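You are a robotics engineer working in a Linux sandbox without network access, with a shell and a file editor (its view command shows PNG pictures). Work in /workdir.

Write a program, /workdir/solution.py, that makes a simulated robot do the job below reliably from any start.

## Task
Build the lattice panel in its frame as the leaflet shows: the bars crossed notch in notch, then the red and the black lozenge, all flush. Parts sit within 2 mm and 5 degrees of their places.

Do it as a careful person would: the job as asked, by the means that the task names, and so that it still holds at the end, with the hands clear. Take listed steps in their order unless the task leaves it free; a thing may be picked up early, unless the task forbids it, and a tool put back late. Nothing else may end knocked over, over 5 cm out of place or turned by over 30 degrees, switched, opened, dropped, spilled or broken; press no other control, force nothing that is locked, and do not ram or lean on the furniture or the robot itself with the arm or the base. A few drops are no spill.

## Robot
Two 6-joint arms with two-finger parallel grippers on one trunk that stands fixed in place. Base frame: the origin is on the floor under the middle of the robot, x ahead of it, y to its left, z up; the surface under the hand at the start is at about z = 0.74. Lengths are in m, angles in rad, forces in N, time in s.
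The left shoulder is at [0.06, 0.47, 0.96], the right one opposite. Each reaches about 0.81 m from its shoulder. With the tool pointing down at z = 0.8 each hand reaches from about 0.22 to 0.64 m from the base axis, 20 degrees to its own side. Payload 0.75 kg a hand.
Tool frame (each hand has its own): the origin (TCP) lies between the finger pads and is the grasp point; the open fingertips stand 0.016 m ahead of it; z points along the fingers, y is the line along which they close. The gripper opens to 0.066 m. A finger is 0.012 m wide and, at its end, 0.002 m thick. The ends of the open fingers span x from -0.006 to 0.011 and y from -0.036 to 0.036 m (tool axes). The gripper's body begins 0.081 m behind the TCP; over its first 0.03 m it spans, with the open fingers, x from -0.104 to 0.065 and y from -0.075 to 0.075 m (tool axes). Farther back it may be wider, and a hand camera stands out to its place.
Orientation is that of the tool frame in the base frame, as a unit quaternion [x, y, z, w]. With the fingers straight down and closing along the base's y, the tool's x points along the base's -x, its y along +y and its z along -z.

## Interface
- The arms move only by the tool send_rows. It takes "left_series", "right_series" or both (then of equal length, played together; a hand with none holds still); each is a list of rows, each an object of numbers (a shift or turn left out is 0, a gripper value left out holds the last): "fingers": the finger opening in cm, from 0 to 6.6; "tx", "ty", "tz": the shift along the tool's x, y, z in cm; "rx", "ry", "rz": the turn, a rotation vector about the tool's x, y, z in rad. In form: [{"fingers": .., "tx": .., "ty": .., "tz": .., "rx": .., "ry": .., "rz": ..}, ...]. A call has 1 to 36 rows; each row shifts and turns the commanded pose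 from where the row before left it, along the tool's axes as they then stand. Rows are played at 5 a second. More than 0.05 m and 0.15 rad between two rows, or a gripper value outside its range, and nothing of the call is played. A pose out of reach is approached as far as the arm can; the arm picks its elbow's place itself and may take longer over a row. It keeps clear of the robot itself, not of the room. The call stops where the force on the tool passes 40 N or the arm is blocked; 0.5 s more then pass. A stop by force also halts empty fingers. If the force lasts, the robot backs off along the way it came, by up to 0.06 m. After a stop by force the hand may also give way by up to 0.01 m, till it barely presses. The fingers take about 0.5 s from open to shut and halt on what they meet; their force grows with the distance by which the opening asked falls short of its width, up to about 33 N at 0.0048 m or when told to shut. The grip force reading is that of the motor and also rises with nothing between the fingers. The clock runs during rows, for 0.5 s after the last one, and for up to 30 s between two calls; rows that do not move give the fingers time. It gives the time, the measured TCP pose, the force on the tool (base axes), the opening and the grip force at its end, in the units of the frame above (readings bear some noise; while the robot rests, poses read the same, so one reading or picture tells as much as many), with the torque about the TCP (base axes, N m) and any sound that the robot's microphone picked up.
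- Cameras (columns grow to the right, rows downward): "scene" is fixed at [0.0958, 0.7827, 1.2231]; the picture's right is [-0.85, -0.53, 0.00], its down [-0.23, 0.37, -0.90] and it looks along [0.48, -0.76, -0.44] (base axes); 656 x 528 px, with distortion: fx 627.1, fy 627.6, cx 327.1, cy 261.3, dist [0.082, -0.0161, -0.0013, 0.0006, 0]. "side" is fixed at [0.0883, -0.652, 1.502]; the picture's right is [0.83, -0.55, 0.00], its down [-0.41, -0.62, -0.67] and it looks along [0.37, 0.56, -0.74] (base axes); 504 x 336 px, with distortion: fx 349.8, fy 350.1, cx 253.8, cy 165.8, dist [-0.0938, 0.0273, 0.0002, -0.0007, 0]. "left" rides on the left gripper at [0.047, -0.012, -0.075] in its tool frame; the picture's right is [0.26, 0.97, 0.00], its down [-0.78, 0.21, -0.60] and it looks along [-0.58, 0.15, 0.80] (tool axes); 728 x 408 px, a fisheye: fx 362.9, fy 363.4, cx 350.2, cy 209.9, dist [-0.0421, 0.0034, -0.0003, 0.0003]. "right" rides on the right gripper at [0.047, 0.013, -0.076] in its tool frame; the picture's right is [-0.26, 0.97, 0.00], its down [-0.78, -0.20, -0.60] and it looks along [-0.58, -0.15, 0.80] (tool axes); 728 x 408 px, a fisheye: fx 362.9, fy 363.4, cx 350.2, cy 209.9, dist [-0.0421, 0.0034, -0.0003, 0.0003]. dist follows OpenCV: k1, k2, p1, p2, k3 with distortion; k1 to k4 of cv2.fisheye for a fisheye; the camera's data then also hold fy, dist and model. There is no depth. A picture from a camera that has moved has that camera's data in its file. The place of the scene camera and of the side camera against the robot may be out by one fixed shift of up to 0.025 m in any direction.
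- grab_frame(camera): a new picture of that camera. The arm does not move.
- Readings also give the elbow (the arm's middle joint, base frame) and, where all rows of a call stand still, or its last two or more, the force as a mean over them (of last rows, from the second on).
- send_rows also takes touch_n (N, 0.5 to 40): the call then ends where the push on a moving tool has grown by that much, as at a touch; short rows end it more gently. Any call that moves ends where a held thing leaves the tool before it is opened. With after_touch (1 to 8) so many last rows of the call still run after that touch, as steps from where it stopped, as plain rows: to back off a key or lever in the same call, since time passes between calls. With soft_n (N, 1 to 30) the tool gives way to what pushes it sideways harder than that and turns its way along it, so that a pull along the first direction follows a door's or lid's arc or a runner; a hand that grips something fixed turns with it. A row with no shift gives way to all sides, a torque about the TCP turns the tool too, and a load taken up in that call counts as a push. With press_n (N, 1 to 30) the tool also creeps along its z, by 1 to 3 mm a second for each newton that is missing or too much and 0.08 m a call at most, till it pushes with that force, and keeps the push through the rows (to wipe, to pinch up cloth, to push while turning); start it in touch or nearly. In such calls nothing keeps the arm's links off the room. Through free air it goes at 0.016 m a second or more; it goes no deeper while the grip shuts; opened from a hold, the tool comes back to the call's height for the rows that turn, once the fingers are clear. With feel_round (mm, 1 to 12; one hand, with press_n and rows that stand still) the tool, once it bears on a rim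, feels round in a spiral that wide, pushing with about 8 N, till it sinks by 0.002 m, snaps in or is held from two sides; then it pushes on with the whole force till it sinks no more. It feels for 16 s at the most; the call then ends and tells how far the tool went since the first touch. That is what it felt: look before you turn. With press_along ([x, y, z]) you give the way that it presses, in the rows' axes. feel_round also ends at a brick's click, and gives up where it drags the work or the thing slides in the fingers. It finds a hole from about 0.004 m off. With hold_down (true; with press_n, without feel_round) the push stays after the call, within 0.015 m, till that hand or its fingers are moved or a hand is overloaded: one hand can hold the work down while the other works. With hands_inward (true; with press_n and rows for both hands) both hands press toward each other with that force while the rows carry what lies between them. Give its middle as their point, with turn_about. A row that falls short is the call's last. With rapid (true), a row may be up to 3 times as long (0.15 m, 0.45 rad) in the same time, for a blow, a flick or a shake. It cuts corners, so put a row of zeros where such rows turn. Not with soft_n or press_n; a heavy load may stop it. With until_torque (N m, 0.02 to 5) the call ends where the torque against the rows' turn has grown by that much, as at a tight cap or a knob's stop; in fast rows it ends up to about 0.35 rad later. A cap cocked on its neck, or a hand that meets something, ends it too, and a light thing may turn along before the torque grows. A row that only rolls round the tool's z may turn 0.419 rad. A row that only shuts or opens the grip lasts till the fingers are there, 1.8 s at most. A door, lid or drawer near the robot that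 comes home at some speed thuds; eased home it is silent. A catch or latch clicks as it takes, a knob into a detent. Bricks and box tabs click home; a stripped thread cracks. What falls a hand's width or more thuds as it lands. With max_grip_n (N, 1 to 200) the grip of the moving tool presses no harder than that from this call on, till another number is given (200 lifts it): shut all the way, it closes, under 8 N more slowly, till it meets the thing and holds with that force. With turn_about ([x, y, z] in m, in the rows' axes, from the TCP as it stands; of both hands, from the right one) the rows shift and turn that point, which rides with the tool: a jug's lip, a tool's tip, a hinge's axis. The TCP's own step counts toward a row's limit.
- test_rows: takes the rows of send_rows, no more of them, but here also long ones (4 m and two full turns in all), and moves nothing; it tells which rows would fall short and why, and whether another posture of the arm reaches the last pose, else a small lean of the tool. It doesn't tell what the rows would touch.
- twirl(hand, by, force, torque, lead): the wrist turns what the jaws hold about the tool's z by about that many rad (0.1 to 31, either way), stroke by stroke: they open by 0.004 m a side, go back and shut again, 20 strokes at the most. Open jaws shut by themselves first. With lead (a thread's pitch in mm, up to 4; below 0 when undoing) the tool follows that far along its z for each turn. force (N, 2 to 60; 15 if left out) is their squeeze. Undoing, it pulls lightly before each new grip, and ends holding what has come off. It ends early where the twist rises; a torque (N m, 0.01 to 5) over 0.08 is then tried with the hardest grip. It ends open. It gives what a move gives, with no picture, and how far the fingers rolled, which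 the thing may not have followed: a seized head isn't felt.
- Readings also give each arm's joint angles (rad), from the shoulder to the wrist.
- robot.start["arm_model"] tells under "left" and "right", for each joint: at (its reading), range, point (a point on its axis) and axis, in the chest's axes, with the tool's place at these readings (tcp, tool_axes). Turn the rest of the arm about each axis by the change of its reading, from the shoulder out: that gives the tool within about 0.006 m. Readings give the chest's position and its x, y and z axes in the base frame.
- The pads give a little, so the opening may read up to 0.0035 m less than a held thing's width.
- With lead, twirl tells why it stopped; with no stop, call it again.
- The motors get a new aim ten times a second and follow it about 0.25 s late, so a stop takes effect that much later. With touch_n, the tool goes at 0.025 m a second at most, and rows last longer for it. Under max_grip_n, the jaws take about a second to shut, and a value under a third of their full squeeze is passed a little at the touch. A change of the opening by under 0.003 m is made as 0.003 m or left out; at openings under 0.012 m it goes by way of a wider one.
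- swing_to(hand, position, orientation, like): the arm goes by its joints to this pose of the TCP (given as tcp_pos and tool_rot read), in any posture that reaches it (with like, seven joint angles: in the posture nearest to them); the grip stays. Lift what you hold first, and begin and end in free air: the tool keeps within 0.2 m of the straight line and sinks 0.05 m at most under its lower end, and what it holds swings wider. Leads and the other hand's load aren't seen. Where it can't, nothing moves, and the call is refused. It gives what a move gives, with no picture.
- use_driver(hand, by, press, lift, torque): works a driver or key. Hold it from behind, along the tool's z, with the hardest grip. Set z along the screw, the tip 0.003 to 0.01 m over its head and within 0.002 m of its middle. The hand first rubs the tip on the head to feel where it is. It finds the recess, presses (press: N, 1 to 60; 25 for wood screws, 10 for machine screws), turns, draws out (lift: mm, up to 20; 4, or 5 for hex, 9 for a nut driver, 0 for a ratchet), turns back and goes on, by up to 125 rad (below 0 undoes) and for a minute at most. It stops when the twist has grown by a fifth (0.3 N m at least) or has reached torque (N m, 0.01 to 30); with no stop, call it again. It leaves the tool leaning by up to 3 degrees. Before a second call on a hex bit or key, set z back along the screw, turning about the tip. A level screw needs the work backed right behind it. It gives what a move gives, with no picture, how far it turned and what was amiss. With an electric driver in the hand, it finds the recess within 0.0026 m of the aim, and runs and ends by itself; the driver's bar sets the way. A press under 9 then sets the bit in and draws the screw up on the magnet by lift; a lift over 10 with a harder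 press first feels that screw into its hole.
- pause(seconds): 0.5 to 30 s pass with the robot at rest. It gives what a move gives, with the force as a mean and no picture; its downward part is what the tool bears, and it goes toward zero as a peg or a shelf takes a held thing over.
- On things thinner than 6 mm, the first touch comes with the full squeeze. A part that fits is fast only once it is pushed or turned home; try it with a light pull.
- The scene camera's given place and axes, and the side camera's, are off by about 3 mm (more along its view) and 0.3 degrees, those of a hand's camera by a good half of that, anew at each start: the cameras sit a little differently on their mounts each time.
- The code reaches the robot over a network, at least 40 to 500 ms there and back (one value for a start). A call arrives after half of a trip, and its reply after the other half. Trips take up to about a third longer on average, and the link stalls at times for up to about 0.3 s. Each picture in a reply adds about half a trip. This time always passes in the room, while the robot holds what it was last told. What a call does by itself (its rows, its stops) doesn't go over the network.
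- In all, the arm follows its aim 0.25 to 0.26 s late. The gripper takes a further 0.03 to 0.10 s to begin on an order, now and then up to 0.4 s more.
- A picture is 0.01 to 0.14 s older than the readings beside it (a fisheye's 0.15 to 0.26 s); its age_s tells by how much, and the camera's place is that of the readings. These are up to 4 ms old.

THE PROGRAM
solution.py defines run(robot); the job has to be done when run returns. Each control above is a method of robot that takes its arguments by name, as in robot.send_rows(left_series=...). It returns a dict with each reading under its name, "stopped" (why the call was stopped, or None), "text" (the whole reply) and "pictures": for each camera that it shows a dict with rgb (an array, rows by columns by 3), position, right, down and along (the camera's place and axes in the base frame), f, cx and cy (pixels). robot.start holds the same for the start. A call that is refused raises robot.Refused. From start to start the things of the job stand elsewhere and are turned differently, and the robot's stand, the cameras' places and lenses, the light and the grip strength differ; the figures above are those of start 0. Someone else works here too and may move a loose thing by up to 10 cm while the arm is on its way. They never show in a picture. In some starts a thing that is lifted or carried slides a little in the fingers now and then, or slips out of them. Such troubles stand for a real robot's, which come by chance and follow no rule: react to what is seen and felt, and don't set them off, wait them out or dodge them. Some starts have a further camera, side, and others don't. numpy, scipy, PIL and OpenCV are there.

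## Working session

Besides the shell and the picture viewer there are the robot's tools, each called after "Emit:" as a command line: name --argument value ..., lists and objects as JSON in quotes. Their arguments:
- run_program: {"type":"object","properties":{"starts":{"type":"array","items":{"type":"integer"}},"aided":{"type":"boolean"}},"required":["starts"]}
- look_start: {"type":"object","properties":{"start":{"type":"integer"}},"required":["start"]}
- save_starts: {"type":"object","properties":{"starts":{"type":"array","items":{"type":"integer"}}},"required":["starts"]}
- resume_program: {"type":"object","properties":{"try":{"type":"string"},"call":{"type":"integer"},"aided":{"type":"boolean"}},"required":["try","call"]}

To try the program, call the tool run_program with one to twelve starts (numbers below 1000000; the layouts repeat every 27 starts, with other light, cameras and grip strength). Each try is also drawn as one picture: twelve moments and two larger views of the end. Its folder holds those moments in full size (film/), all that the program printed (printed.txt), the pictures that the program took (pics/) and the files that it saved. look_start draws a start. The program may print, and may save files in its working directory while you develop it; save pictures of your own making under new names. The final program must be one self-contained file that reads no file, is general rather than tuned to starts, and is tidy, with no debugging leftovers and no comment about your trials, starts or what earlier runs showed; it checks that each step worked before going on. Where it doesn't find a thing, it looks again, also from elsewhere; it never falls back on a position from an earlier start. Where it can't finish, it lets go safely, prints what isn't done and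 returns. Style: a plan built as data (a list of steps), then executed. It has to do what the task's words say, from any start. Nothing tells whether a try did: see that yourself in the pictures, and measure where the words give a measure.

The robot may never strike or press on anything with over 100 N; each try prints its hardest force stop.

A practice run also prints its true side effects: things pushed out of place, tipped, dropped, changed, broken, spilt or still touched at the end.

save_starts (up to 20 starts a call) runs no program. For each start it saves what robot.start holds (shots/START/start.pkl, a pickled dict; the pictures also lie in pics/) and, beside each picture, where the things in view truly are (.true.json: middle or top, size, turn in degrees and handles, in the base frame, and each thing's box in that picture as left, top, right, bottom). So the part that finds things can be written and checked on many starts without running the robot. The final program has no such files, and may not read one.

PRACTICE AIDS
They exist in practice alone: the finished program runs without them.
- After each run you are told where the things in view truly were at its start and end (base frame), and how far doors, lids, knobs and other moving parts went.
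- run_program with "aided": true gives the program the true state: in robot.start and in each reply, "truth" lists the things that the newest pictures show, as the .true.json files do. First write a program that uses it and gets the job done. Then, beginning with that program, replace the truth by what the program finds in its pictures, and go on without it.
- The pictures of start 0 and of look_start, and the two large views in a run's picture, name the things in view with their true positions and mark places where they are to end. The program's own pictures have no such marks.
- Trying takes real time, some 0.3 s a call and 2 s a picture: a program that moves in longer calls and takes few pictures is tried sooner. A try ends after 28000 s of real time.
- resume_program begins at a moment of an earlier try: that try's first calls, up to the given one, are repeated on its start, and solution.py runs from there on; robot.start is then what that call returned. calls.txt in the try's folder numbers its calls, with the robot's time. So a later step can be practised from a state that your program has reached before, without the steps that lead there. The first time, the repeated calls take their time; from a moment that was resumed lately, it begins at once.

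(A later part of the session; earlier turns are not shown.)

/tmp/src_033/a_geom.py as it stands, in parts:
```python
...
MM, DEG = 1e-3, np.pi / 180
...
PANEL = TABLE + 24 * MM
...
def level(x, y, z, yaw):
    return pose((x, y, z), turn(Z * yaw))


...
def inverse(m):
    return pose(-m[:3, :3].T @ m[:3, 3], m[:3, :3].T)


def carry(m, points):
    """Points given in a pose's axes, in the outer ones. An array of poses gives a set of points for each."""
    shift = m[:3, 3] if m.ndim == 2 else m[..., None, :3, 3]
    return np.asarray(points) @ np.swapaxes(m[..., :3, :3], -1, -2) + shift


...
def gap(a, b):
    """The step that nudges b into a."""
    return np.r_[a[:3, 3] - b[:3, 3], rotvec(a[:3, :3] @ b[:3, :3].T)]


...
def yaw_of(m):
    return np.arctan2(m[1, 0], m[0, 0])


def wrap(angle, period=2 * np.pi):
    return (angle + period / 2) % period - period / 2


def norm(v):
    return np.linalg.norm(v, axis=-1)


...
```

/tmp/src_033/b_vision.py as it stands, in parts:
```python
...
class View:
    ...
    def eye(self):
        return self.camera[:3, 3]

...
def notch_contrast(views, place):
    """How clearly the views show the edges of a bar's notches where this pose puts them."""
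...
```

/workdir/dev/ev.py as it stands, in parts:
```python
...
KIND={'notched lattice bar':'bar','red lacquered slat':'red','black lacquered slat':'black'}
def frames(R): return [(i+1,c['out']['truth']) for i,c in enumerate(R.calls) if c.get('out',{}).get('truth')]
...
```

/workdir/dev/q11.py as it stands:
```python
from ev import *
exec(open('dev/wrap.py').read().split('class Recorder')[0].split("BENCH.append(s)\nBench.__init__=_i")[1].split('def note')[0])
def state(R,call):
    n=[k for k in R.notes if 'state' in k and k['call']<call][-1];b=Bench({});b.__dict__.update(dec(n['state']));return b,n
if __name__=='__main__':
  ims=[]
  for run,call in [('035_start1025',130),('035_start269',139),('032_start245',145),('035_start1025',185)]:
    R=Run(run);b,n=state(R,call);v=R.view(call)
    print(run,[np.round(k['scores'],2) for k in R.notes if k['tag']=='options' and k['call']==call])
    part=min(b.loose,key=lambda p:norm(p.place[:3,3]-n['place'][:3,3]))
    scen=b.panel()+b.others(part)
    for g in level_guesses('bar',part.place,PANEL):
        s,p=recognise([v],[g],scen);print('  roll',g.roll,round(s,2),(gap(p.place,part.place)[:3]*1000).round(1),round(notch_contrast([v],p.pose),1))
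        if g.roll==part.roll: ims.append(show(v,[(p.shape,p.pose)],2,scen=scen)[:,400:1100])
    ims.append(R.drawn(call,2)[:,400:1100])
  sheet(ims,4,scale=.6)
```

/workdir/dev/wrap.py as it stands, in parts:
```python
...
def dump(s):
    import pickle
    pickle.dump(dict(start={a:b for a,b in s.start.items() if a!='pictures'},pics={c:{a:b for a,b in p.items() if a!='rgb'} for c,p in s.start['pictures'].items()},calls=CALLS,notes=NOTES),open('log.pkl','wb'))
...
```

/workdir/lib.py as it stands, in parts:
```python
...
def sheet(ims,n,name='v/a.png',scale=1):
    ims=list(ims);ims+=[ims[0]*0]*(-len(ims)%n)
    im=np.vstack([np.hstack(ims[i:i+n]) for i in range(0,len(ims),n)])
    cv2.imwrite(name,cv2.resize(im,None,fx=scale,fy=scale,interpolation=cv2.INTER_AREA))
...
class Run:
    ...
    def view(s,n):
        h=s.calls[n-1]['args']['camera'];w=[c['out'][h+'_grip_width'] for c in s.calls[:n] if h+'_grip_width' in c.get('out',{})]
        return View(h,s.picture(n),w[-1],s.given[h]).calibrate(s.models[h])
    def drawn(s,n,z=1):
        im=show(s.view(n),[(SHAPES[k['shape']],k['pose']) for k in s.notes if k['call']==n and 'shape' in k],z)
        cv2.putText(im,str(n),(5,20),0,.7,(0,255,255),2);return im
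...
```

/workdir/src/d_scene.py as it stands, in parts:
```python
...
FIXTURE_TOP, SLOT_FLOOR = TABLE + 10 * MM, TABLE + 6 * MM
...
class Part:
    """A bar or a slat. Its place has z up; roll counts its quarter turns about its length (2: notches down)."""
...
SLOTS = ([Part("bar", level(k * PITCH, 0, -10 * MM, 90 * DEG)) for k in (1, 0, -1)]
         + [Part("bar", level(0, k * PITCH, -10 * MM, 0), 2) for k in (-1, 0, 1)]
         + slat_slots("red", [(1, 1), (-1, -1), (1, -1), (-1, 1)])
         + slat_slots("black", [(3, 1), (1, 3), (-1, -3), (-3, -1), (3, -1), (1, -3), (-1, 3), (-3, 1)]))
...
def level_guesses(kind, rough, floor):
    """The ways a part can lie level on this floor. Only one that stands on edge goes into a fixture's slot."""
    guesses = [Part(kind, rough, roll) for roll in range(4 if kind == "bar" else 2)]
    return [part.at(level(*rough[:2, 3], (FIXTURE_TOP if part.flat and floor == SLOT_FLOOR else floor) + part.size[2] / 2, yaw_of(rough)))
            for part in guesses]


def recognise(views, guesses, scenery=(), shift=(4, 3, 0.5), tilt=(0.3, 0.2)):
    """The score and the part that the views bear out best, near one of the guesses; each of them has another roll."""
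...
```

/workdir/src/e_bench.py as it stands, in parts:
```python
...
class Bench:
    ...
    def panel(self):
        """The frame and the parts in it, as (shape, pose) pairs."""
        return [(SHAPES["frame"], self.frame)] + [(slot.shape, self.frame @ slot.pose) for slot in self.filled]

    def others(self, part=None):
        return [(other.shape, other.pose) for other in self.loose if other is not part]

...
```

```bash
cd /workdir && cat > dev/q20.py <<'E'
from q11 import *
R=Run('036_start282')
y=yaw_of([n for n in R.notes if n['tag']=='cal'][0]['frame'])
prev=None
for i,T in frames(R):
    f=[t for t in T if t['name']=='lattice frame']
    if not f or i<400: continue
    f=f[0];F=level(*f['centre'][:2],PANEL,y+wrap(f['yaw']*DEG-y,np.pi/2));y=yaw_of(F);row=[]
    for t in T:
        if t['name'] in KIND:
            p=carry(inverse(F),t['centre'])
            for k,s in enumerate(SLOTS):
                if s.kind==KIND[t['name']] and norm(p-s.place[:3,3])<.012 and norm((p-s.place[:3,3])[:2])>.0014: row.append((k,((p-s.place[:3,3])/MM).round(1).tolist(),t['yaw']))
    print(i,f['centre'],f['yaw'],row)
print([(k,(s.place[:3,3]*1000).round().tolist()) for k,s in enumerate(SLOTS)])
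R=Run('036_start283')
for n in R.notes:
    if n['tag']=='stock': print(n['call'],[((p['place'][:3,3]*1000).round().astype(int).tolist(),p['roll']) for p in n['loose'] if p['kind']=='bar'])
T={}
for c in R.calls[:40]:
    for t in c.get('out',{}).get('truth',[]):
        if KIND.get(t['name'])=='bar': T[tuple(np.round(t['centre'][:2],2))]=t
print([(np.round(np.array(t['centre'])*1000).astype(int).tolist(),t['tilt']) for t in T.values()])
E
./r dev/q20.py; ./r dev/l1.py 036_start283 95 175 2>&1 | cut -c1-200 | head -90
```

```text
400 [0.397, 0.04, 0.752] -90.0 [(5, [-1.0, 1.0, -0.0], 0.0), (0, [-1.0, 1.0, -0.0], 90.0), (6, [-1.0, 1.0, -0.5], -45.0), (11, [-2.0, 1.0, -0.5], 135.0)]
401 [0.397, 0.04, 0.752] -90.0 [(5, [-1.0, 1.0, -0.0], 0.0), (0, [-1.0, 1.0, -0.0], 90.0), (6, [-1.0, 1.0, -0.5], -45.0), (11, [-2.0, 1.0, -0.5], 135.0)]
402 [0.397, 0.04, 0.752] -90.0 [(5, [-1.0, 1.0, -0.0], 0.0), (0, [-1.0, 1.0, -0.0], 90.0), (6, [-1.0, 1.0, -0.5], -45.0), (11, [-2.0, 1.0, -0.5], 135.0)]
403 [0.397, 0.04, 0.752] -90.0 [(5, [-1.0, 1.0, -0.0], 0.0), (0, [-1.0, 1.0, -0.0], 90.0), (6, [-1.0, 1.0, -0.5], -45.0), (11, [-2.0, 1.0, -0.5], 135.0)]
404 [0.397, 0.04, 0.752] -90.0 [(5, [-1.0, 1.0, -0.0], 0.0), (0, [-1.0, 1.0, -0.0], 90.0), (6, [-1.0, 1.0, -0.5], -45.0), (11, [-2.0, 1.0, -0.5], 135.0)]
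405 [0.397, 0.04, 0.752] -90.0 [(5, [-1.0, 1.0, -0.0], 0.0), (0, [-1.0, 1.0, -0.0], 90.0), (6, [-1.0, 1.0, -0.5], -45.0), (11, [-2.0, 1.0, -0.5], 135.0)]
406 [0.397, 0.04, 0.752] -90.0 [(5, [-1.0, 1.0, -0.0], 0.0), (0, [-1.0, 1.0, -0.0], 90.0), (6, [-1.0, 1.0, -0.5], -45.0), (11, [-2.0, 1.0, -0.5], 135.0)]
407 [0.397, 0.04, 0.752] -90.0 [(5, [-1.0, 1.0, -0.0], 0.0), (0, [-1.0, 1.0, -0.0], 90.0), (6, [-1.0, 1.0, -0.5], -45.0), (11, [-2.0, 1.0, -0.5], 135.0)]
408 [0.397, 0.04, 0.752] -90.0 [(5, [-1.0, 1.0, -0.0], 0.0), (0, [-1.0, 1.0, -0.0], 90.0), (6, [-1.0, 1.0, -0.5], -45.0), (11, [-2.0, 1.0, -0.5], 135.0)]
409 [0.397, 0.04, 0.752] -90.0 [(5, [-1.0, 1.0, -0.0], 0.0), (0, [-1.0, 1.0, -0.0], 90.0), (6, [-1.0, 1.0, -0.5], -45.0), (11, [-2.0, 1.0, -0.5], 135.0)]
410 [0.397, 0.04, 0.752] -90.0 [(5, [-1.0, 1.0, -0.0], 0.0), (0, [-1.0, 1.0, -0.0], 90.0), (6, [-1.0, 1.0, -0.5], -45.0), (11, [-2.0, 1.0, -0.5], 135.0)]
411 [0.397, 0.04, 0.752] -90.0 [(5, [-1.0, 1.0, -0.0], 0.0), (0, [-1.0, 1.0, -0.0], 90.0), (6, [-1.0, 1.0, -0.5], -45.0), (11, [-2.0, 1.0, -0.5], 135.0)]
412 [0.397, 0.04, 0.752] -90.0 [(5, [-1.0, 1.0, -0.0], 0.0), (0, [-1.0, 1.0, -0.0], 90.0), (6, [-1.0, 1.0, -0.5], -45.0), (11, [-2.0, 1.0, -0.5], 135.0)]
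413 [0.397, 0.04, 0.752] -90.0 [(5, [-1.0, 1.0, -0.0], 0.0), (6, [-1.0, 1.0, -0.5], -45.0), (11, [-2.0, 1.0, -0.5], 135.0), (15, [1.0, 1.0, 6.5], 45.0)]
414 [0.397, 0.04, 0.752] -90.0 [(5, [-1.0, 1.0, -0.0], 0.0), (6, [-1.0, 1.0, -0.5], -45.0), (11, [-2.0, 1.0, -0.5], 135.0), (15, [1.0, 1.0, 0.5], 46.0)]
415 [0.397, 0.04, 0.752] -90.0 [(5, [-1.0, 1.0, -0.0], 0.0), (6, [-1.0, 1.0, -0.5], -45.0), (11, [-2.0, 1.0, -0.5], 135.0), (15, [1.0, 1.0, 0.5], 46.0)]
416 [0.397, 0.04, 0.752] -90.0 [(5, [-1.0, 1.0, -0.0], 0.0), (6, [-1.0, 1.0, -0.5], -45.0), (11, [-2.0, 1.0, -0.5], 135.0), (15, [1.0, 1.0, -0.5], 46.0)]
417 [0.397, 0.04, 0.752] -90.0 [(5, [-1.0, 1.0, -0.0], 0.0), (6, [-1.0, 1.0, -0.5], -45.0), (11, [-2.0, 1.0, -0.5], 135.0), (15, [1.0, 1.0, -0.5], 46.0)]
418 [0.397, 0.04, 0.752] -90.0 [(5, [-1.0, 1.0, -0.0], 0.0), (6, [-1.0, 1.0, -0.5], -45.0), (11, [-2.0, 1.0, -0.5], 135.0), (15, [1.0, 1.0, -0.5], 46.0)]
419 [0.397, 0.04, 0.752] -90.0 [(5, [-1.0, 1.0, -0.0], 0.0), (6, [-1.0, 1.0, -0.5], -45.0), (11, [-2.0, 1.0, -0.5], 135.0), (15, [1.0, 1.0, -0.5], 46.0)]
420 [0.397, 0.04, 0.752] -90.0 [(5, [-1.0, 1.0, -0.0], 0.0), (6, [-1.0, 1.0, -0.5], -45.0), (11, [-2.0, 1.0, -0.5], 135.0), (15, [1.0, 1.0, -0.5], 46.0)]
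421 [0.397, 0.04, 0.752] -90.0 [(5, [-1.0, 1.0, -0.0], 0.0), (6, [-1.0, 1.0, -0.5], -45.0), (11, [-2.0, 1.0, -0.5], 135.0), (15, [1.0, 1.0, -0.5], 46.0)]
422 [0.397, 0.04, 0.752] -90.0 [(5, [-1.0, 1.0, -0.0], 0.0), (6, [-1.0, 1.0, -0.5], -45.0), (11, [-2.0, 1.0, -0.5], 135.0), (15, [1.0, 1.0, -0.5], 46.0)]
423 [0.397, 0.04, 0.752] -90.0 [(5, [-1.0, 1.0, -0.0], 0.0), (6, [-1.0, 1.0, -0.5], -45.0), (11, [-2.0, 1.0, -0.5], 135.0), (15, [1.0, 1.0, -0.5], 46.0)]
424 [0.397, 0.04, 0.752] -90.0 [(5, [-1.0, 1.0, -0.0], 0.0), (6, [-1.0, 1.0, -0.5], -45.0), (11, [-2.0, 1.0, -0.5], 135.0), (15, [1.0, 1.0, -0.5], 46.0)]
425 [0.397, 0.04, 0.752] -90.0 [(5, [-1.0, 1.0, -0.0], 0.0), (6, [-1.0, 1.0, -0.5], -45.0), (11, [-2.0, 1.0, -0.5], 135.0), (15, [1.0, 1.0, -0.5], 46.0)]
426 [0.397, 0.04, 0.752] -90.0 [(5, [-1.0, 1.0, -0.0], 0.0), (6, [-1.0, 1.0, -0.5], -45.0), (11, [-2.0, 1.0, -0.5], 135.0), (15, [1.0, 1.0, -0.5], 46.0)]
427 [0.397, 0.04, 0.752] -90.0 [(5, [-1.0, 1.0, -0.0], 0.0), (6, [-1.0, 1.0, -0.5], -45.0), (11, [-2.0, 1.0, -0.5], 135.0), (15, [1.0, 1.0, -0.5], 46.0)]
428 [0.397, 0.04, 0.752] -90.0 [(5, [-1.0, 1.0, -0.0], 0.0), (6, [-1.0, 1.0, -0.5], -45.0), (11, [-2.0, 1.0, -0.5], 135.0), (15, [1.0, 1.0, -0.5], 46.0)]
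429 [0.397, 0.04, 0.752] -90.0 [(5, [-1.0, 1.0, -0.0], 0.0), (6, [-1.0, 1.0, -0.5], -45.0), (11, [-2.0, 1.0, -0.5], 135.0), (15, [1.0, 1.0, -0.5], 46.0)]
430 [0.397, 0.04, 0.752] -90.0 [(5, [-1.0, 1.0, -0.0], 0.0), (6, [-1.0, 1.0, -0.5], -45.0), (11, [-2.0, 1.0, -0.5], 135.0), (15, [1.0, 1.0, -0.5], 46.0)]
431 [0.397, 0.04, 0.752] -90.0 [(6, [-1.0, 1.0, -0.5], -45.0), (11, [-2.0, 1.0, -0.5], 135.0), (15, [1.0, 1.0, -0.5], 46.0)]
432 [0.397, 0.04, 0.752] -90.0 [(6, [-1.0, 1.0, -0.5], -45.0), (11, [-1.0, 1.0, -0.5], 135.0), (15, [1.0, 1.0, -0.5], 46.0)]
433 [0.397, 0.04, 0.752] -90.0 [(6, [-1.0, 1.0, -0.5], -45.0), (11, [-1.0, 1.0, -0.5], 135.0), (15, [1.0, 1.0, -0.5], 46.0)]
434 [0.397, 0.04, 0.752] -90.0 [(6, [-1.0, 1.0, -0.5], -45.0), (11, [-1.0, 1.0, -0.5], 135.0), (15, [1.0, 1.0, -0.5], 46.0)]
435 [0.397, 0.04, 0.752] -90.0 [(6, [-1.0, 1.0, -0.5], -45.0), (11, [-1.0, 1.0, -0.5], 135.0), (15, [1.0, 1.0, -0.5], 46.0)]
436 [0.397, 0.04, 0.752] -90.0 [(6, [-1.0, 1.0, -0.5], -45.0), (11, [-1.0, 1.0, -0.5], 135.0), (15, [1.0, 1.0, -0.5], 46.0)]
437 [0.397, 0.04, 0.752] -90.0 [(6, [-1.0, 1.0, -0.5], -45.0), (11, [-1.0, 1.0, -0.5], 135.0), (15, [1.0, 1.0, -0.5], 46.0)]
438 [0.397, 0.04, 0.752] -90.0 [(6, [-1.0, 1.0, -0.5], -45.0), (11, [-1.0, 1.0, -0.5], 135.0), (15, [1.0, 1.0, -0.5], 46.0)]
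439 [0.397, 0.04, 0.752] -90.0 [(6, [-1.0, 1.0, -0.5], -45.0), (11, [-1.0, 1.0, -0.5], 135.0), (15, [1.0, 1.0, -0.5], 46.0)]
440 [0.397, 0.04, 0.752] -90.0 [(6, [-1.0, 1.0, -0.5], -45.0), (11, [-1.0, 1.0, -0.5], 135.0), (15, [1.0, 1.0, -0.5], 46.0)]
441 [0.397, 0.04, 0.752] -90.0 [(6, [-1.0, 1.0, -0.5], -45.0), (11, [-1.0, 1.0, -0.5], 135.0), (15, [1.0, 1.0, -0.5], 46.0)]
442 [0.397, 0.04, 0.752] -90.0 [(6, [-1.0, 1.0, -0.5], -45.0), (11, [-1.0, 1.0, -0.5], 135.0), (15, [1.0, 1.0, -0.5], 46.0)]
443 [0.397, 0.04, 0.752] -90.0 [(6, [-1.0, 1.0, -0.5], -45.0), (11, [-1.0, 1.0, -0.5], 135.0), (15, [1.0, 1.0, -0.5], 46.0)]
444 [0.397, 0.04, 0.752] -90.0 [(6, [-1.0, 1.0, -0.5], -45.0), (11, [-1.0, 1.0, -0.5], 135.0), (15, [1.0, 1.0, -0.5], 46.0)]
445 [0.397, 0.04, 0.752] -90.0 [(6, [-1.0, 1.0, -0.5], -45.0), (11, [-1.0, 1.0, -0.5], 135.0), (15, [1.0, 1.0, -0.5], 46.0)]
446 [0.397, 0.04, 0.752] -90.0 [(6, [-1.0, 1.0, -0.5], -45.0), (11, [-1.0, 1.0, -0.5], 135.0), (15, [1.0, 1.0, -0.5], 46.0)]
447 [0.397, 0.04, 0.752] -90.0 [(6, [-1.0, 1.0, -0.5], -45.0), (11, [-1.0, 1.0, -0.5], 135.0), (15, [1.0, 1.0, -0.5], 46.0)]
448 [0.397, 0.04, 0.752] -90.0 [(6, [-1.0, 1.0, -0.5], -45.0), (11, [-1.0, 1.0, -0.5], 135.0), (15, [1.0, 1.0, -0.5], 46.0)]
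449 [0.397, 0.04, 0.752] -90.0 [(6, [-1.0, 1.0, -0.5], -45.0), (11, [-1.0, 1.0, -0.5], 135.0), (15, [1.0, 1.0, -0.5], 46.0)]
450 [0.397, 0.04, 0.752] -90.0 [(6, [-1.0, 1.0, -0.5], -45.0), (11, [-1.0, 1.0, -0.5], 135.0), (15, [1.0, 1.0, -0.5], 46.0)]
451 [0.397, 0.04, 0.752] -90.0 [(6, [-1.0, 1.0, -0.5], -45.0), (11, [-1.0, 1.0, -0.5], 135.0), (15, [1.0, 1.0, -0.5], 46.0)]
452 [0.397, 0.04, 0.752] -90.0 [(6, [-1.0, 1.0, -0.5], -45.0), (11, [-1.0, 1.0, -0.5], 135.0), (15, [1.0, 1.0, -0.5], 46.0)]
453 [0.397, 0.04, 0.752] -90.0 [(6, [-1.0, 1.0, -0.5], -45.0), (11, [-1.0, 1.0, -0.5], 135.0), (15, [1.0, 1.0, -0.5], 46.0)]
454 [0.397, 0.04, 0.752] -90.0 [(6, [-1.0, 1.0, -0.5], -45.0), (11, [-1.0, 1.0, -0.5], 135.0), (15, [1.0, 1.0, -0.5], 46.0)]
455 [0.397, 0.04, 0.752] -90.0 [(6, [-1.0, 1.0, -0.5], -45.0), (11, [-1.0, 1.0, -0.5], 135.0), (15, [1.0, 1.0, -0.5], 46.0)]
456 [0.397, 0.04, 0.752] -90.0 [(6, [-1.0, 1.0, -0.5], -45.0), (11, [-1.0, 1.0, -0.5], 135.0), (15, [1.0, 1.0, -0.5], 46.0)]
457 [0.397, 0.04, 0.752] -90.0 [(6, [-1.0, 1.0, -0.5], -45.0), (11, [-1.0, 1.0, -0.5], 135.0), (15, [1.0, 1.0, -0.5], 46.0)]
458 [0.397, 0.04, 0.752] -90.0 [(6, [-1.0, 1.0, -0.5], -45.0), (11, [-1.0, 1.0, -0.5], 135.0), (15, [1.0, 1.0, -0.5], 46.0)]
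459 [0.397, 0.04, 0.752] -90.0 [(6, [-1.0, 1.0, -0.5], -45.0), (11, [-1.0, 1.0, -0.5], 135.0), (15, [1.0, 1.0, -0.5], 46.0)]
460 [0.397, 0.04, 0.752] -90.0 [(6, [-1.0, 1.0, -0.5], -45.0), (11, [-1.0, 1.0, -0.5], 135.0), (15, [1.0, 1.0, -0.5], 46.0)]
461 [0.397, 0.04, 0.752] -90.0 [(6, [-1.0, 1.0, -0.5], -45.0), (11, [-1.0, 1.0, -0.5], 135.0), (15, [1.0, 1.0, -0.5], 46.0)]
462 [0.397, 0.04, 0.752] -90.0 [(6, [-1.0, 1.0, -0.5], -45.0), (11, [-1.0, 1.0, -0.5], 135.0), (15, [1.0, 1.0, -0.5], 46.0)]
463 [0.397, 0.04, 0.752] -90.0 [(6, [-1.0, 1.0, -0.5], -45.0), (11, [-1.0, 1.0, -0.5], 135.0), (15, [1.0, 1.0, -0.5], 46.0)]
464 [0.397, 0.04, 0.752] -90.0 [(6, [-1.0, 1.0, -0.5], -45.0), (11, [-1.0, 1.0, -0.5], 135.0), (15, [1.0, 1.0, -0.5], 46.0)]
465 [0.397, 0.04, 0.752] -90.0 [(6, [-1.0, 1.0, -0.5], -45.0), (11, [-1.0, 1.0, -0.5], 135.0), (15, [1.0, 1.0, -0.5], 46.0)]
466 [0.397, 0.04, 0.752] -90.0 [(6, [-1.0, 1.0, -0.5], -45.0), (11, [-1.0, 1.0, -0.5], 135.0), (15, [1.0, 1.0, -0.5], 46.0)]
467 [0.397, 0.04, 0.752] -90.0 [(6, [-1.0, 1.0, -0.5], -45.0), (11, [-1.0, 1.0, -0.5], 135.0), (15, [1.0, 1.0, -0.5], 46.0)]
468 [0.397, 0.04, 0.752] -90.0 [(5, [-1.0, 1.0, -0.0], 0.0), (6, [-1.0, 1.0, -0.5], -45.0), (11, [-1.0, 1.0, -0.5], 135.0), (15, [1.0, 1.0, -0.5], 46.0)]
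469 [0.397, 0.04, 0.752] -90.0 [(5, [-1.0, 1.0, -0.0], 0.0), (6, [-1.0, 1.0, -0.5], -45.0), (11, [-1.0, 1.0, -0.5], 135.0), (15, [1.0, 1.0, -0.5], 46.0)]
470 [0.397, 0.04, 0.752] -90.0 [(5, [-1.0, 1.0, -0.0], 0.0), (6, [-1.0, 1.0, -0.5], -45.0), (11, [-1.0, 1.0, -0.5], 135.0), (15, [1.0, 1.0, -0.5], 46.0)]
479 [0.396, 0.04, 0.752] -90.0 [(11, [-1.0, 1.0, -0.5], 135.0), (15, [1.0, 1.0, -0.5], 46.0)]
480 [0.49, 0.072, 0.752] -88.0 [(5, [1.1, 1.0, -0.0], 2.0), (17, [1.0, 1.0, -0.5], 46.0)]
481 [0.491, 0.072, 0.752] -88.0 [(3, [-1.0, 1.0, -0.0], 2.0), (1, [-1.0, 1.0, -0.0], 2.0), (4, [-1.0, 1.0, -0.0], 2.0), (7, [-1.0, 1.0, -0.5], -43.0), (13, [-1.0, 2.1, -0.5], 137.0)]
482 [0.491, 0.072, 0.752] -88.0 [(3, [-1.0, 1.0, -0.0], 2.0), (1, [-1.0, 1.0, -0.0], 2.0), (4, [-1.0, 1.0, -0.0], 2.0), (7, [-1.0, 1.0, -0.5], -43.0), (13, [-1.0, 2.1, -0.5], 137.0)]
[(0, [58.0, 0.0, -10.0]), (1, [0.0, 0.0, -10.0]), (2, [-58.0, 0.0, -10.0]), (3, [0.0, -58.0, -10.0]), (4, [0.0, 0.0, -10.0]), (5, [0.0, 58.0, -10.0]), (6, [29.0, 29.0, -10.0]), (7, [-29.0, -29.0, -10.0]), (8, [29.0, -29.0, -10.0]), (9, [-29.0, 29.0, -10.0]), (10, [87.0, 29.0, -10.0]), (11, [29.0, 87.0, -10.0]), (12, [-29.0, -87.0, -10.0]), (13, [-87.0, -29.0, -10.0]), (14, [87.0, -29.0, -10.0]), (15, [29.0, -87.0, -10.0]), (16, [-29.0, 87.0, -10.0]), (17, [-87.0, 29.0, -10.0])]
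43 [([454, 341, 757], 2), ([433, 242, 756], 0), ([440, 275, 756], 0), ([462, 374, 756], 2), ([447, 308, 756], 0), ([469, 407, 756], 2)]
179 [([454, 341, 756], 2)]
[]
95 167s height [ 1.1  0.8  2.2 -0.  -0.1  0. ]
96 170s stirred {'at': array([-0., -0., -0., -0.,  0.,  0.])}
101 0s frame sup 0.79 seen 0.00 [-1.5 -0.2 -1.1  0.  -0.   0.2]
101 0s slot sup [74. 71. 70.] seen 0.00 ends [ 0.  -0.1]
101 0s step == fit upper bar 1
101 0s pick left bar (454 340 756|167) tip [-12.   0.  -6.] lean 25 cost 2.9 open 23
103 0s loose sup 0.77 score 0.00 [ 1.6  1.2 -0.4  0.   0.   0.1] (2, 0)
103 0s pick left bar (461 373 756|167) tip [-12.  -0.  -6.] lean 25 cost 2.9 open 23
105 0s loose sup 0.92 score 0.00 [ 1.3  1.  -0.1  0.1 -0.1 -0.3] (2, 2)
107 189s reach [ 0.4  0.4 -0.9 -0.1 -0.2  0. ]
107 189s eased {'bearing': 0.7, 'at': np.float64(-0.8916987933442755), 'short': np.float64(-0.8916987933442755), 'flat': False}
110 0s held sup 1.00 tries [100. 100.] [-0.1  0.3  0.5 -0.5 -0.4  0.1]
110 0s insert left slot 3 cost 1.2 lean -25
112 0s held sup 0.86 tries [86. 86.] [-0.   0.3  0.  -0.4 -0.1  0.1]
112 0s frame sup 0.79 seen 0.00 [ 0.4 -1.6 -0.8  0.1 -0.  -0.2]
113 202s height [ 0.2  0.1 25.5 -0.1 -0.1 -0. ]
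114 204s height [ 0.3 -0.9 12.9 -0.3 -0.2  0. ]
115 205s height [-0.1 -0.7  6.6 -0.  -0.2  0.2]
116 207s height [-0.4  0.6 -0.2  0.1 -0.2 -0. ]
121 0s frame sup 0.78 seen 0.00 [ 1.3  1.  -0.   0.  -0.   0.2]
121 0s slot sup [66. 62. 62.] seen 0.00 ends [0.  0.1]
121 0s step == fit upper bar 2
121 0s pick left bar (469 407 756|167) tip [17. -0. -6.] lean -5 cost 0.3 open 23
123 0s loose sup 0.91 score 0.00 [ 1.2  1.1  0.2 -0.  -0.2  0. ] (2, 2)
125 223s reach [ 0.5  0.2 -1.5 -0.  -0.1  0.1]
125 223s eased {'bearing': 1.5, 'at': np.float64(-1.549415469414006), 'short': np.float64(-1.549415469414006), 'flat': False}
128 0s held sup 1.00 tries [100. 100.] [-0.   0.4  0.6 -0.4 -0.   0. ]
128 0s insert left slot 4 cost 0.0 lean 4
130 0s held sup 1.00 tries [100. 100.] [-0.   0.4  0.  -0.3 -0.3 -0.1]
130 0s frame sup 0.80 seen 0.00 [-0.9 -0.  -0.2  0.  -0.   0.2]
131 234s height [ 0.2 -0.2 25.8 -0.1 -0.2  0.2]
132 236s height [-0.2  0.2 14.3 -0.1  0.1  0.2]
133 237s height [1.2 0.9 4.4 0.1 0.1 0.1]
134 239s height [ 0.7  1.1 -0.   0.2 -0.1  0. ]
139 0s frame sup 0.75 seen 0.00 [ 0.2  0.7 -0.2  0.1 -0.1 -0.1]
139 0s slot sup [67. 62. 62.] seen 0.00 ends [ 0.  -0.4]
139 0s step == fit upper bar 3
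139 0s trouble == no such part is in sight and within reach
174 0s frame sup 0.80 seen 0.00 [-1.3 -1.4 -0.8  0.   0.1 -0. ]
```

```bash
cd /workdir && sed -n 155,200p src/d_scene.py; grep -n "def notch_contrast" -A25 src/*.py | head -40; cat > dev/q21.py <<'E'
from q11 import *
R=Run('036_start283');ims=[]
for call in (103,181):
    print([(np.round(k['scores'],2),{a:b for a,b in k.items() if a not in('scores','tag','call')}) for k in R.notes if k['tag']=='options' and k['call']==call])
    v=R.view(call);ims+=[big(v,2)[:,300:1100],R.drawn(call,2)[:,300:1100]]
sheet(ims[:2],2,scale=1)
E
./r dev/q21.py
```

```text
def recognise(views, guesses, scenery=(), shift=(4, 3, 0.5), tilt=(0.3, 0.2)):
    """The score and the part that the views bear out best, near one of the guesses; each of them has another roll."""
    options = {}
    for guess in guesses:
        part = guess.at(guess.place)
        doubt = spread(part.place, shift, (*tilt, 1 if part.kind == "bar" else 3))
        part.pose, score = search(views, part.shape, part.pose, doubt, scenery)
        options[part.roll] = score, part
    note("options", scores=[o[0] for o in options.values()])  # dbg
    on_fixture = lambda part: abs(part.place[2, 3] - part.size[2] / 2 - FIXTURE_TOP) < 2 * MM
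    score, part = max(options.values(), key=lambda option: option[0] - option[1].flat * (0.1 if on_fixture(option[1]) else 0.03))
    if 0 in options and 2 in options and not part.flat:
        up, down = (notch_contrast(views, options[roll][1].pose) for roll in (0, 2))
        score, part = options[0 if up > 1.4 * down else 2]
    return score, part


def still_there(views, part):
    near = showing(views, part, 4)
    score, found = recognise(near, [part], shift=(2, 2, 0.5)) if near else (0, part)
    note("still", kind=part.kind, place=part.place, score=score, step=gap(found.place, part.place))  # dbg
    return score > FAIR and norm(gap(found.place, part.place)[:3]) < 5 * MM


def relief(ground, blocks, margin):
    """The height of the highest block within the margin of each spot."""
    heights = np.full(ground.points.shape[:2], TABLE, np.float32)
    for planes in blocks:
        top = planes[planes[:, 2].argmax()]
        near = distance_to([planes[np.abs(planes[:, 2]) < 0.7]], ground.at_height(PANEL)) < margin
        heights = np.maximum(heights, near * ((top[3] - ground.points @ top[:2]) / top[2]).astype(np.float32))
    return heights


def resting_places(ground, heights, part, middles, yaw):
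    """The places in which a part comes to rest on this relief, with its middle over these spots."""
    along = np.linspace(-0.5, 0.5, 1 + int(part.size[0] / (7 * MM)))
    places = np.repeat(spin(Z, yaw)[None], len(middles), 0)
    places[:, :2, 3] = middles
    under = lookup(heights, ground.cells(carry(places, np.outer(along, X * part.size[0]))))
    rises = np.arange(-30, 31, 2.5) * MM
    lowest = (under[:, None] - np.outer(rises, along)).max(2)
    best = (lowest + 0.01 * np.abs(rises)).argmin(1)
    places = places @ np.array([spin(Y, -np.arctan(rise / part.size[0])) for rise in rises])[best]
    places[:, 2, 3] = lowest[np.arange(len(best)), best] + part.size[2] / 2 / places[:, 2, 2]
    return places
src/b_vision.py:332:def notch_contrast(views, place):
src/b_vision.py-333-    """How clearly the views show the edges of a bar's notches where this pose puts them."""
src/b_vision.py-334-    contrast = []
src/b_vision.py-335-    for view in views:
src/b_vision.py-336-        points, tangent, _, _, _ = visible_edges(view, SHAPES["bar"], place, ())
src/b_vision.py-337-        points = points[(np.abs(tangent @ place[:3, 0]) < 0.5) & (np.abs(carry(inverse(place), points)[:, 0]) < 0.1)]
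src/b_vision.py-338-        if len(points):
src/b_vision.py-339-            line = lookup(view.rgb, view.pixels(points[:, None] + np.linspace(-3, 3, 13)[:, None] * MM * place[:3, 0]))
src/b_vision.py-340-            contrast += list(norm(line[:, 3:] - line[:, :-3]).max(1))
src/b_vision.py-341-    return np.mean(contrast) if contrast else 0.0
src/b_vision.py-342-
src/b_vision.py-343-
src/b_vision.py-344-def fit_fingers(view, mount):
src/b_vision.py-345-    """The tool's pose in the camera's frame, from the fingers' outline."""
src/b_vision.py-346-    view.camera = np.eye(4)
src/b_vision.py-347-    place = guess = inverse(mount)
src/b_vision.py-348-    edges = finger_outline(view.opening)
src/b_vision.py-349-    for radius in (16, 8, 3, 2):
src/b_vision.py-350-        points, tangent, outward = carry(place, edges[:, 0]), edges[:, 1] @ place[:3, :3].T, edges[:, 2] @ place[:3, :3].T
src/b_vision.py-351-        found, normal, good = find_edges(view, "finger", points, tangent, outward, np.ones(len(points), bool), radius)
src/b_vision.py-352-        place, information, _ = refine(view, place, guess, spread(guess, 2, 0.3, np.zeros(3)),
src/b_vision.py-353-                                       points[good], found[good], normal[good], radius)
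src/b_vision.py-354-    return Fit(place, information)
src/b_vision.py-355-
src/b_vision.py-356-
src/b_vision.py-357-# ---------------------------------------------------------------- searching the table
[(array([0.91]), {}), (array([0.77, 0.43, 0.9 , 0.39]), {}), (array([0.77, 0.43, 0.91, 0.39]), {})]
[]Traceback (most recent call last):
  File "/workdir/dev/q21.py", line 5, in <module>
    v=R.view(call);ims+=[big(v,2)[:,300:1100],R.drawn(call,2)[:,300:1100]]
  File "/workdir/lib.py", line 37, in view
    h=s.calls[n-1]['args']['camera'];w=[c['out'][h+'_grip_width'] for c in s.calls[:n] if h+'_grip_width' in c.get('out',{})]
      ~~~~~~~~~~~~~~~~~~~~^^^^^^^^^^
KeyError: 'camera'
```

View /workdir/v/a.png

```text
The path /workdir/v/a.png does not exist. Please provide a valid path.
```

```bash
cd /workdir && cat > dev/q21.py <<'E'
from q11 import *
R=Run('036_start283');ims=[];call=103
v=R.view(call);ims+=[big(v,2)[:,300:1100],R.drawn(call,2)[:,300:1100]]
b,n=state(R,call);part=min(b.loose,key=lambda p:norm(p.place[:3,3]-n['place'][:3,3]));scen=b.panel()+b.others(part)
for g in level_guesses('bar',part.place,SLOT_FLOOR):
    s,p=recognise([v],[g],scen);print('  roll',g.roll,round(s,2),(gap(p.place,part.place)[:3]*1000).round(1),round(notch_contrast([v],p.pose),1))
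sheet(ims[:2],2,scale=1)
E
./r dev/q21.py
```

```text
  roll 0 0.77 [ 1.6  1.2 -0.3] 15.1
  roll 1 0.43 [ 9.5  4.5 -2.5] 15.5
  roll 2 0.9 [ 1.4  0.7 -0.2] 9.8
  roll 3 0.39 [ 6.9 -5.9 -2.2] 16.5
```

View /workdir/v/a.png

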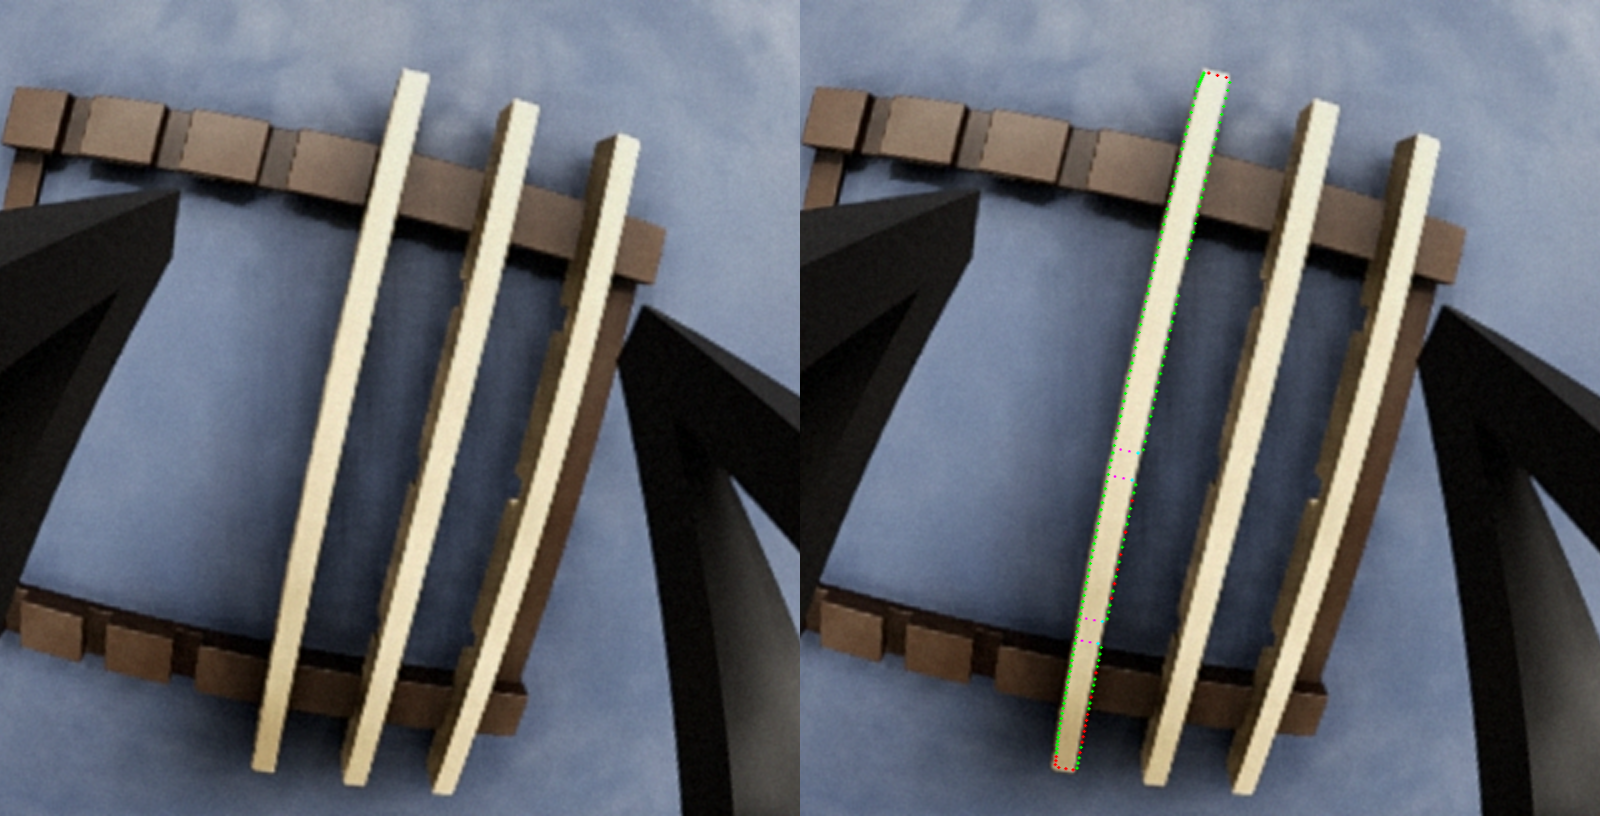

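```bash
cd /workdir && cat > dev/q22.py <<'E'
from q11 import *
from multiprocessing import Pool
def job(d):
    try: R=Run(os.path.basename(d))
    except Exception: return []
    out=[]
    for l in R.notes:
        if l['tag']!='loose' or l['shape']!='bar' or 'roll' not in l: continue
        if l['roll'][1] not in (0,2): continue
        try:
            b,n=state(R,l['call']);v=R.view(l['call'])
        except Exception: continue
        was=l['pose'][:3,3]-l['step'][:3]
        T=[x for x in R.calls[l['call']-1]['out'].get('truth',[]) if KIND.get(x['name'])=='bar' and norm(np.array(x['centre'])-l['pose'][:3,3])<.015]
        p=Part('bar',np.eye(4),l['roll'][1]);p.pose=l['pose']
        c=[notch_contrast([v],Part('bar',p.place,r).pose) for r in (0,2)]
        O=[np.round(k['scores'],2).tolist() for k in R.notes if k['tag']=='options' and k['call']==l['call']]
        out.append((d[5:],l['call'],l['roll'],np.round(c,1).tolist(),O[-2:],T[0]['tilt'] if T else None))
    return out
if __name__=='__main__':
    D=[d for d in sorted(glob.glob('runs/02[4-9]*')+glob.glob('runs/03*')) if os.path.exists(d+'/log.pkl')]
    with Pool(2) as p: O=sum(p.map(job,D,1),[])
    print(len(O))
    for o in O:
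        if o[2][0]!=o[2][1]: print(o)
    for t,name in ((0,'up'),(180,'down')):
        S=[o for o in O if o[5] is not None and abs(o[5]-t)<20]
        print(name,len(S),'contrast0',np.percentile([o[3][0] for o in S],[0,1,5,50,95,99,100]).round(1),'ratio',np.percentile([o[3][0]/max(o[3][1],.1) for o in S],[0,1,5,50,95,99,100]).round(2))
        S=[o for o in S if o[4] and len(o[4][-1])==4]
        print('  score0-score2',np.percentile([o[4][-1][0]-o[4][-1][2] for o in S],[0,1,5,50,95,99,100]).round(2))
    pickle.dump(O,open('/tmp/rolls.pkl','wb'))
E
time ./r dev/q22.py
```

```text
725
('024_start68', 76, (0, 2), [15.399999618530273, 21.299999237060547], [[0.26, 0.27, 0.33, 0.26], [0.64, 0.4, 0.73, 0.35]], 180)
('024_start68', 78, (0, 2), [9.100000381469727, 28.600000381469727], [[0.28, 0.2, 0.16, 0.22], [0.67, 0.33, 0.85, 0.26]], 180)
('035_start1025', 130, (2, 0), [37.5, 12.300000190734863], [[0.57, 0.44, 0.6, 0.49], [0.39, 0.46, 0.47, 0.5]], 180)
('035_start269', 139, (2, 0), [29.700000762939453, 6.400000095367432], [[0.54, 0.37, 0.64, 0.47], [0.5, 0.44, 0.63, 0.47]], 180)
('036_start283', 103, (2, 0), [15.600000381469727, 14.0], [[0.77, 0.43, 0.9, 0.39], [0.77, 0.43, 0.91, 0.39]], 180)
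up 316 contrast0 [ 23.6  43.1  55.5  81.  108.6 130.2 195. ] ratio [1.79 2.12 2.4  3.71 6.6  8.03 9.41]
  score0-score2 [-0.13 -0.11 -0.04 -0.02  0.    0.01  0.05]
down 372 contrast0 [ 2.8  3.3  3.9  6.7 13.4 22.4 37.5] ratio [0.09 0.1  0.15 0.31 0.61 1.68 9.91]
  score0-score2 [-0.25 -0.22 -0.22 -0.18 -0.13 -0.11 -0.04]
real	0m6.530s
user	0m12.331s
sys	0m0.271s
```

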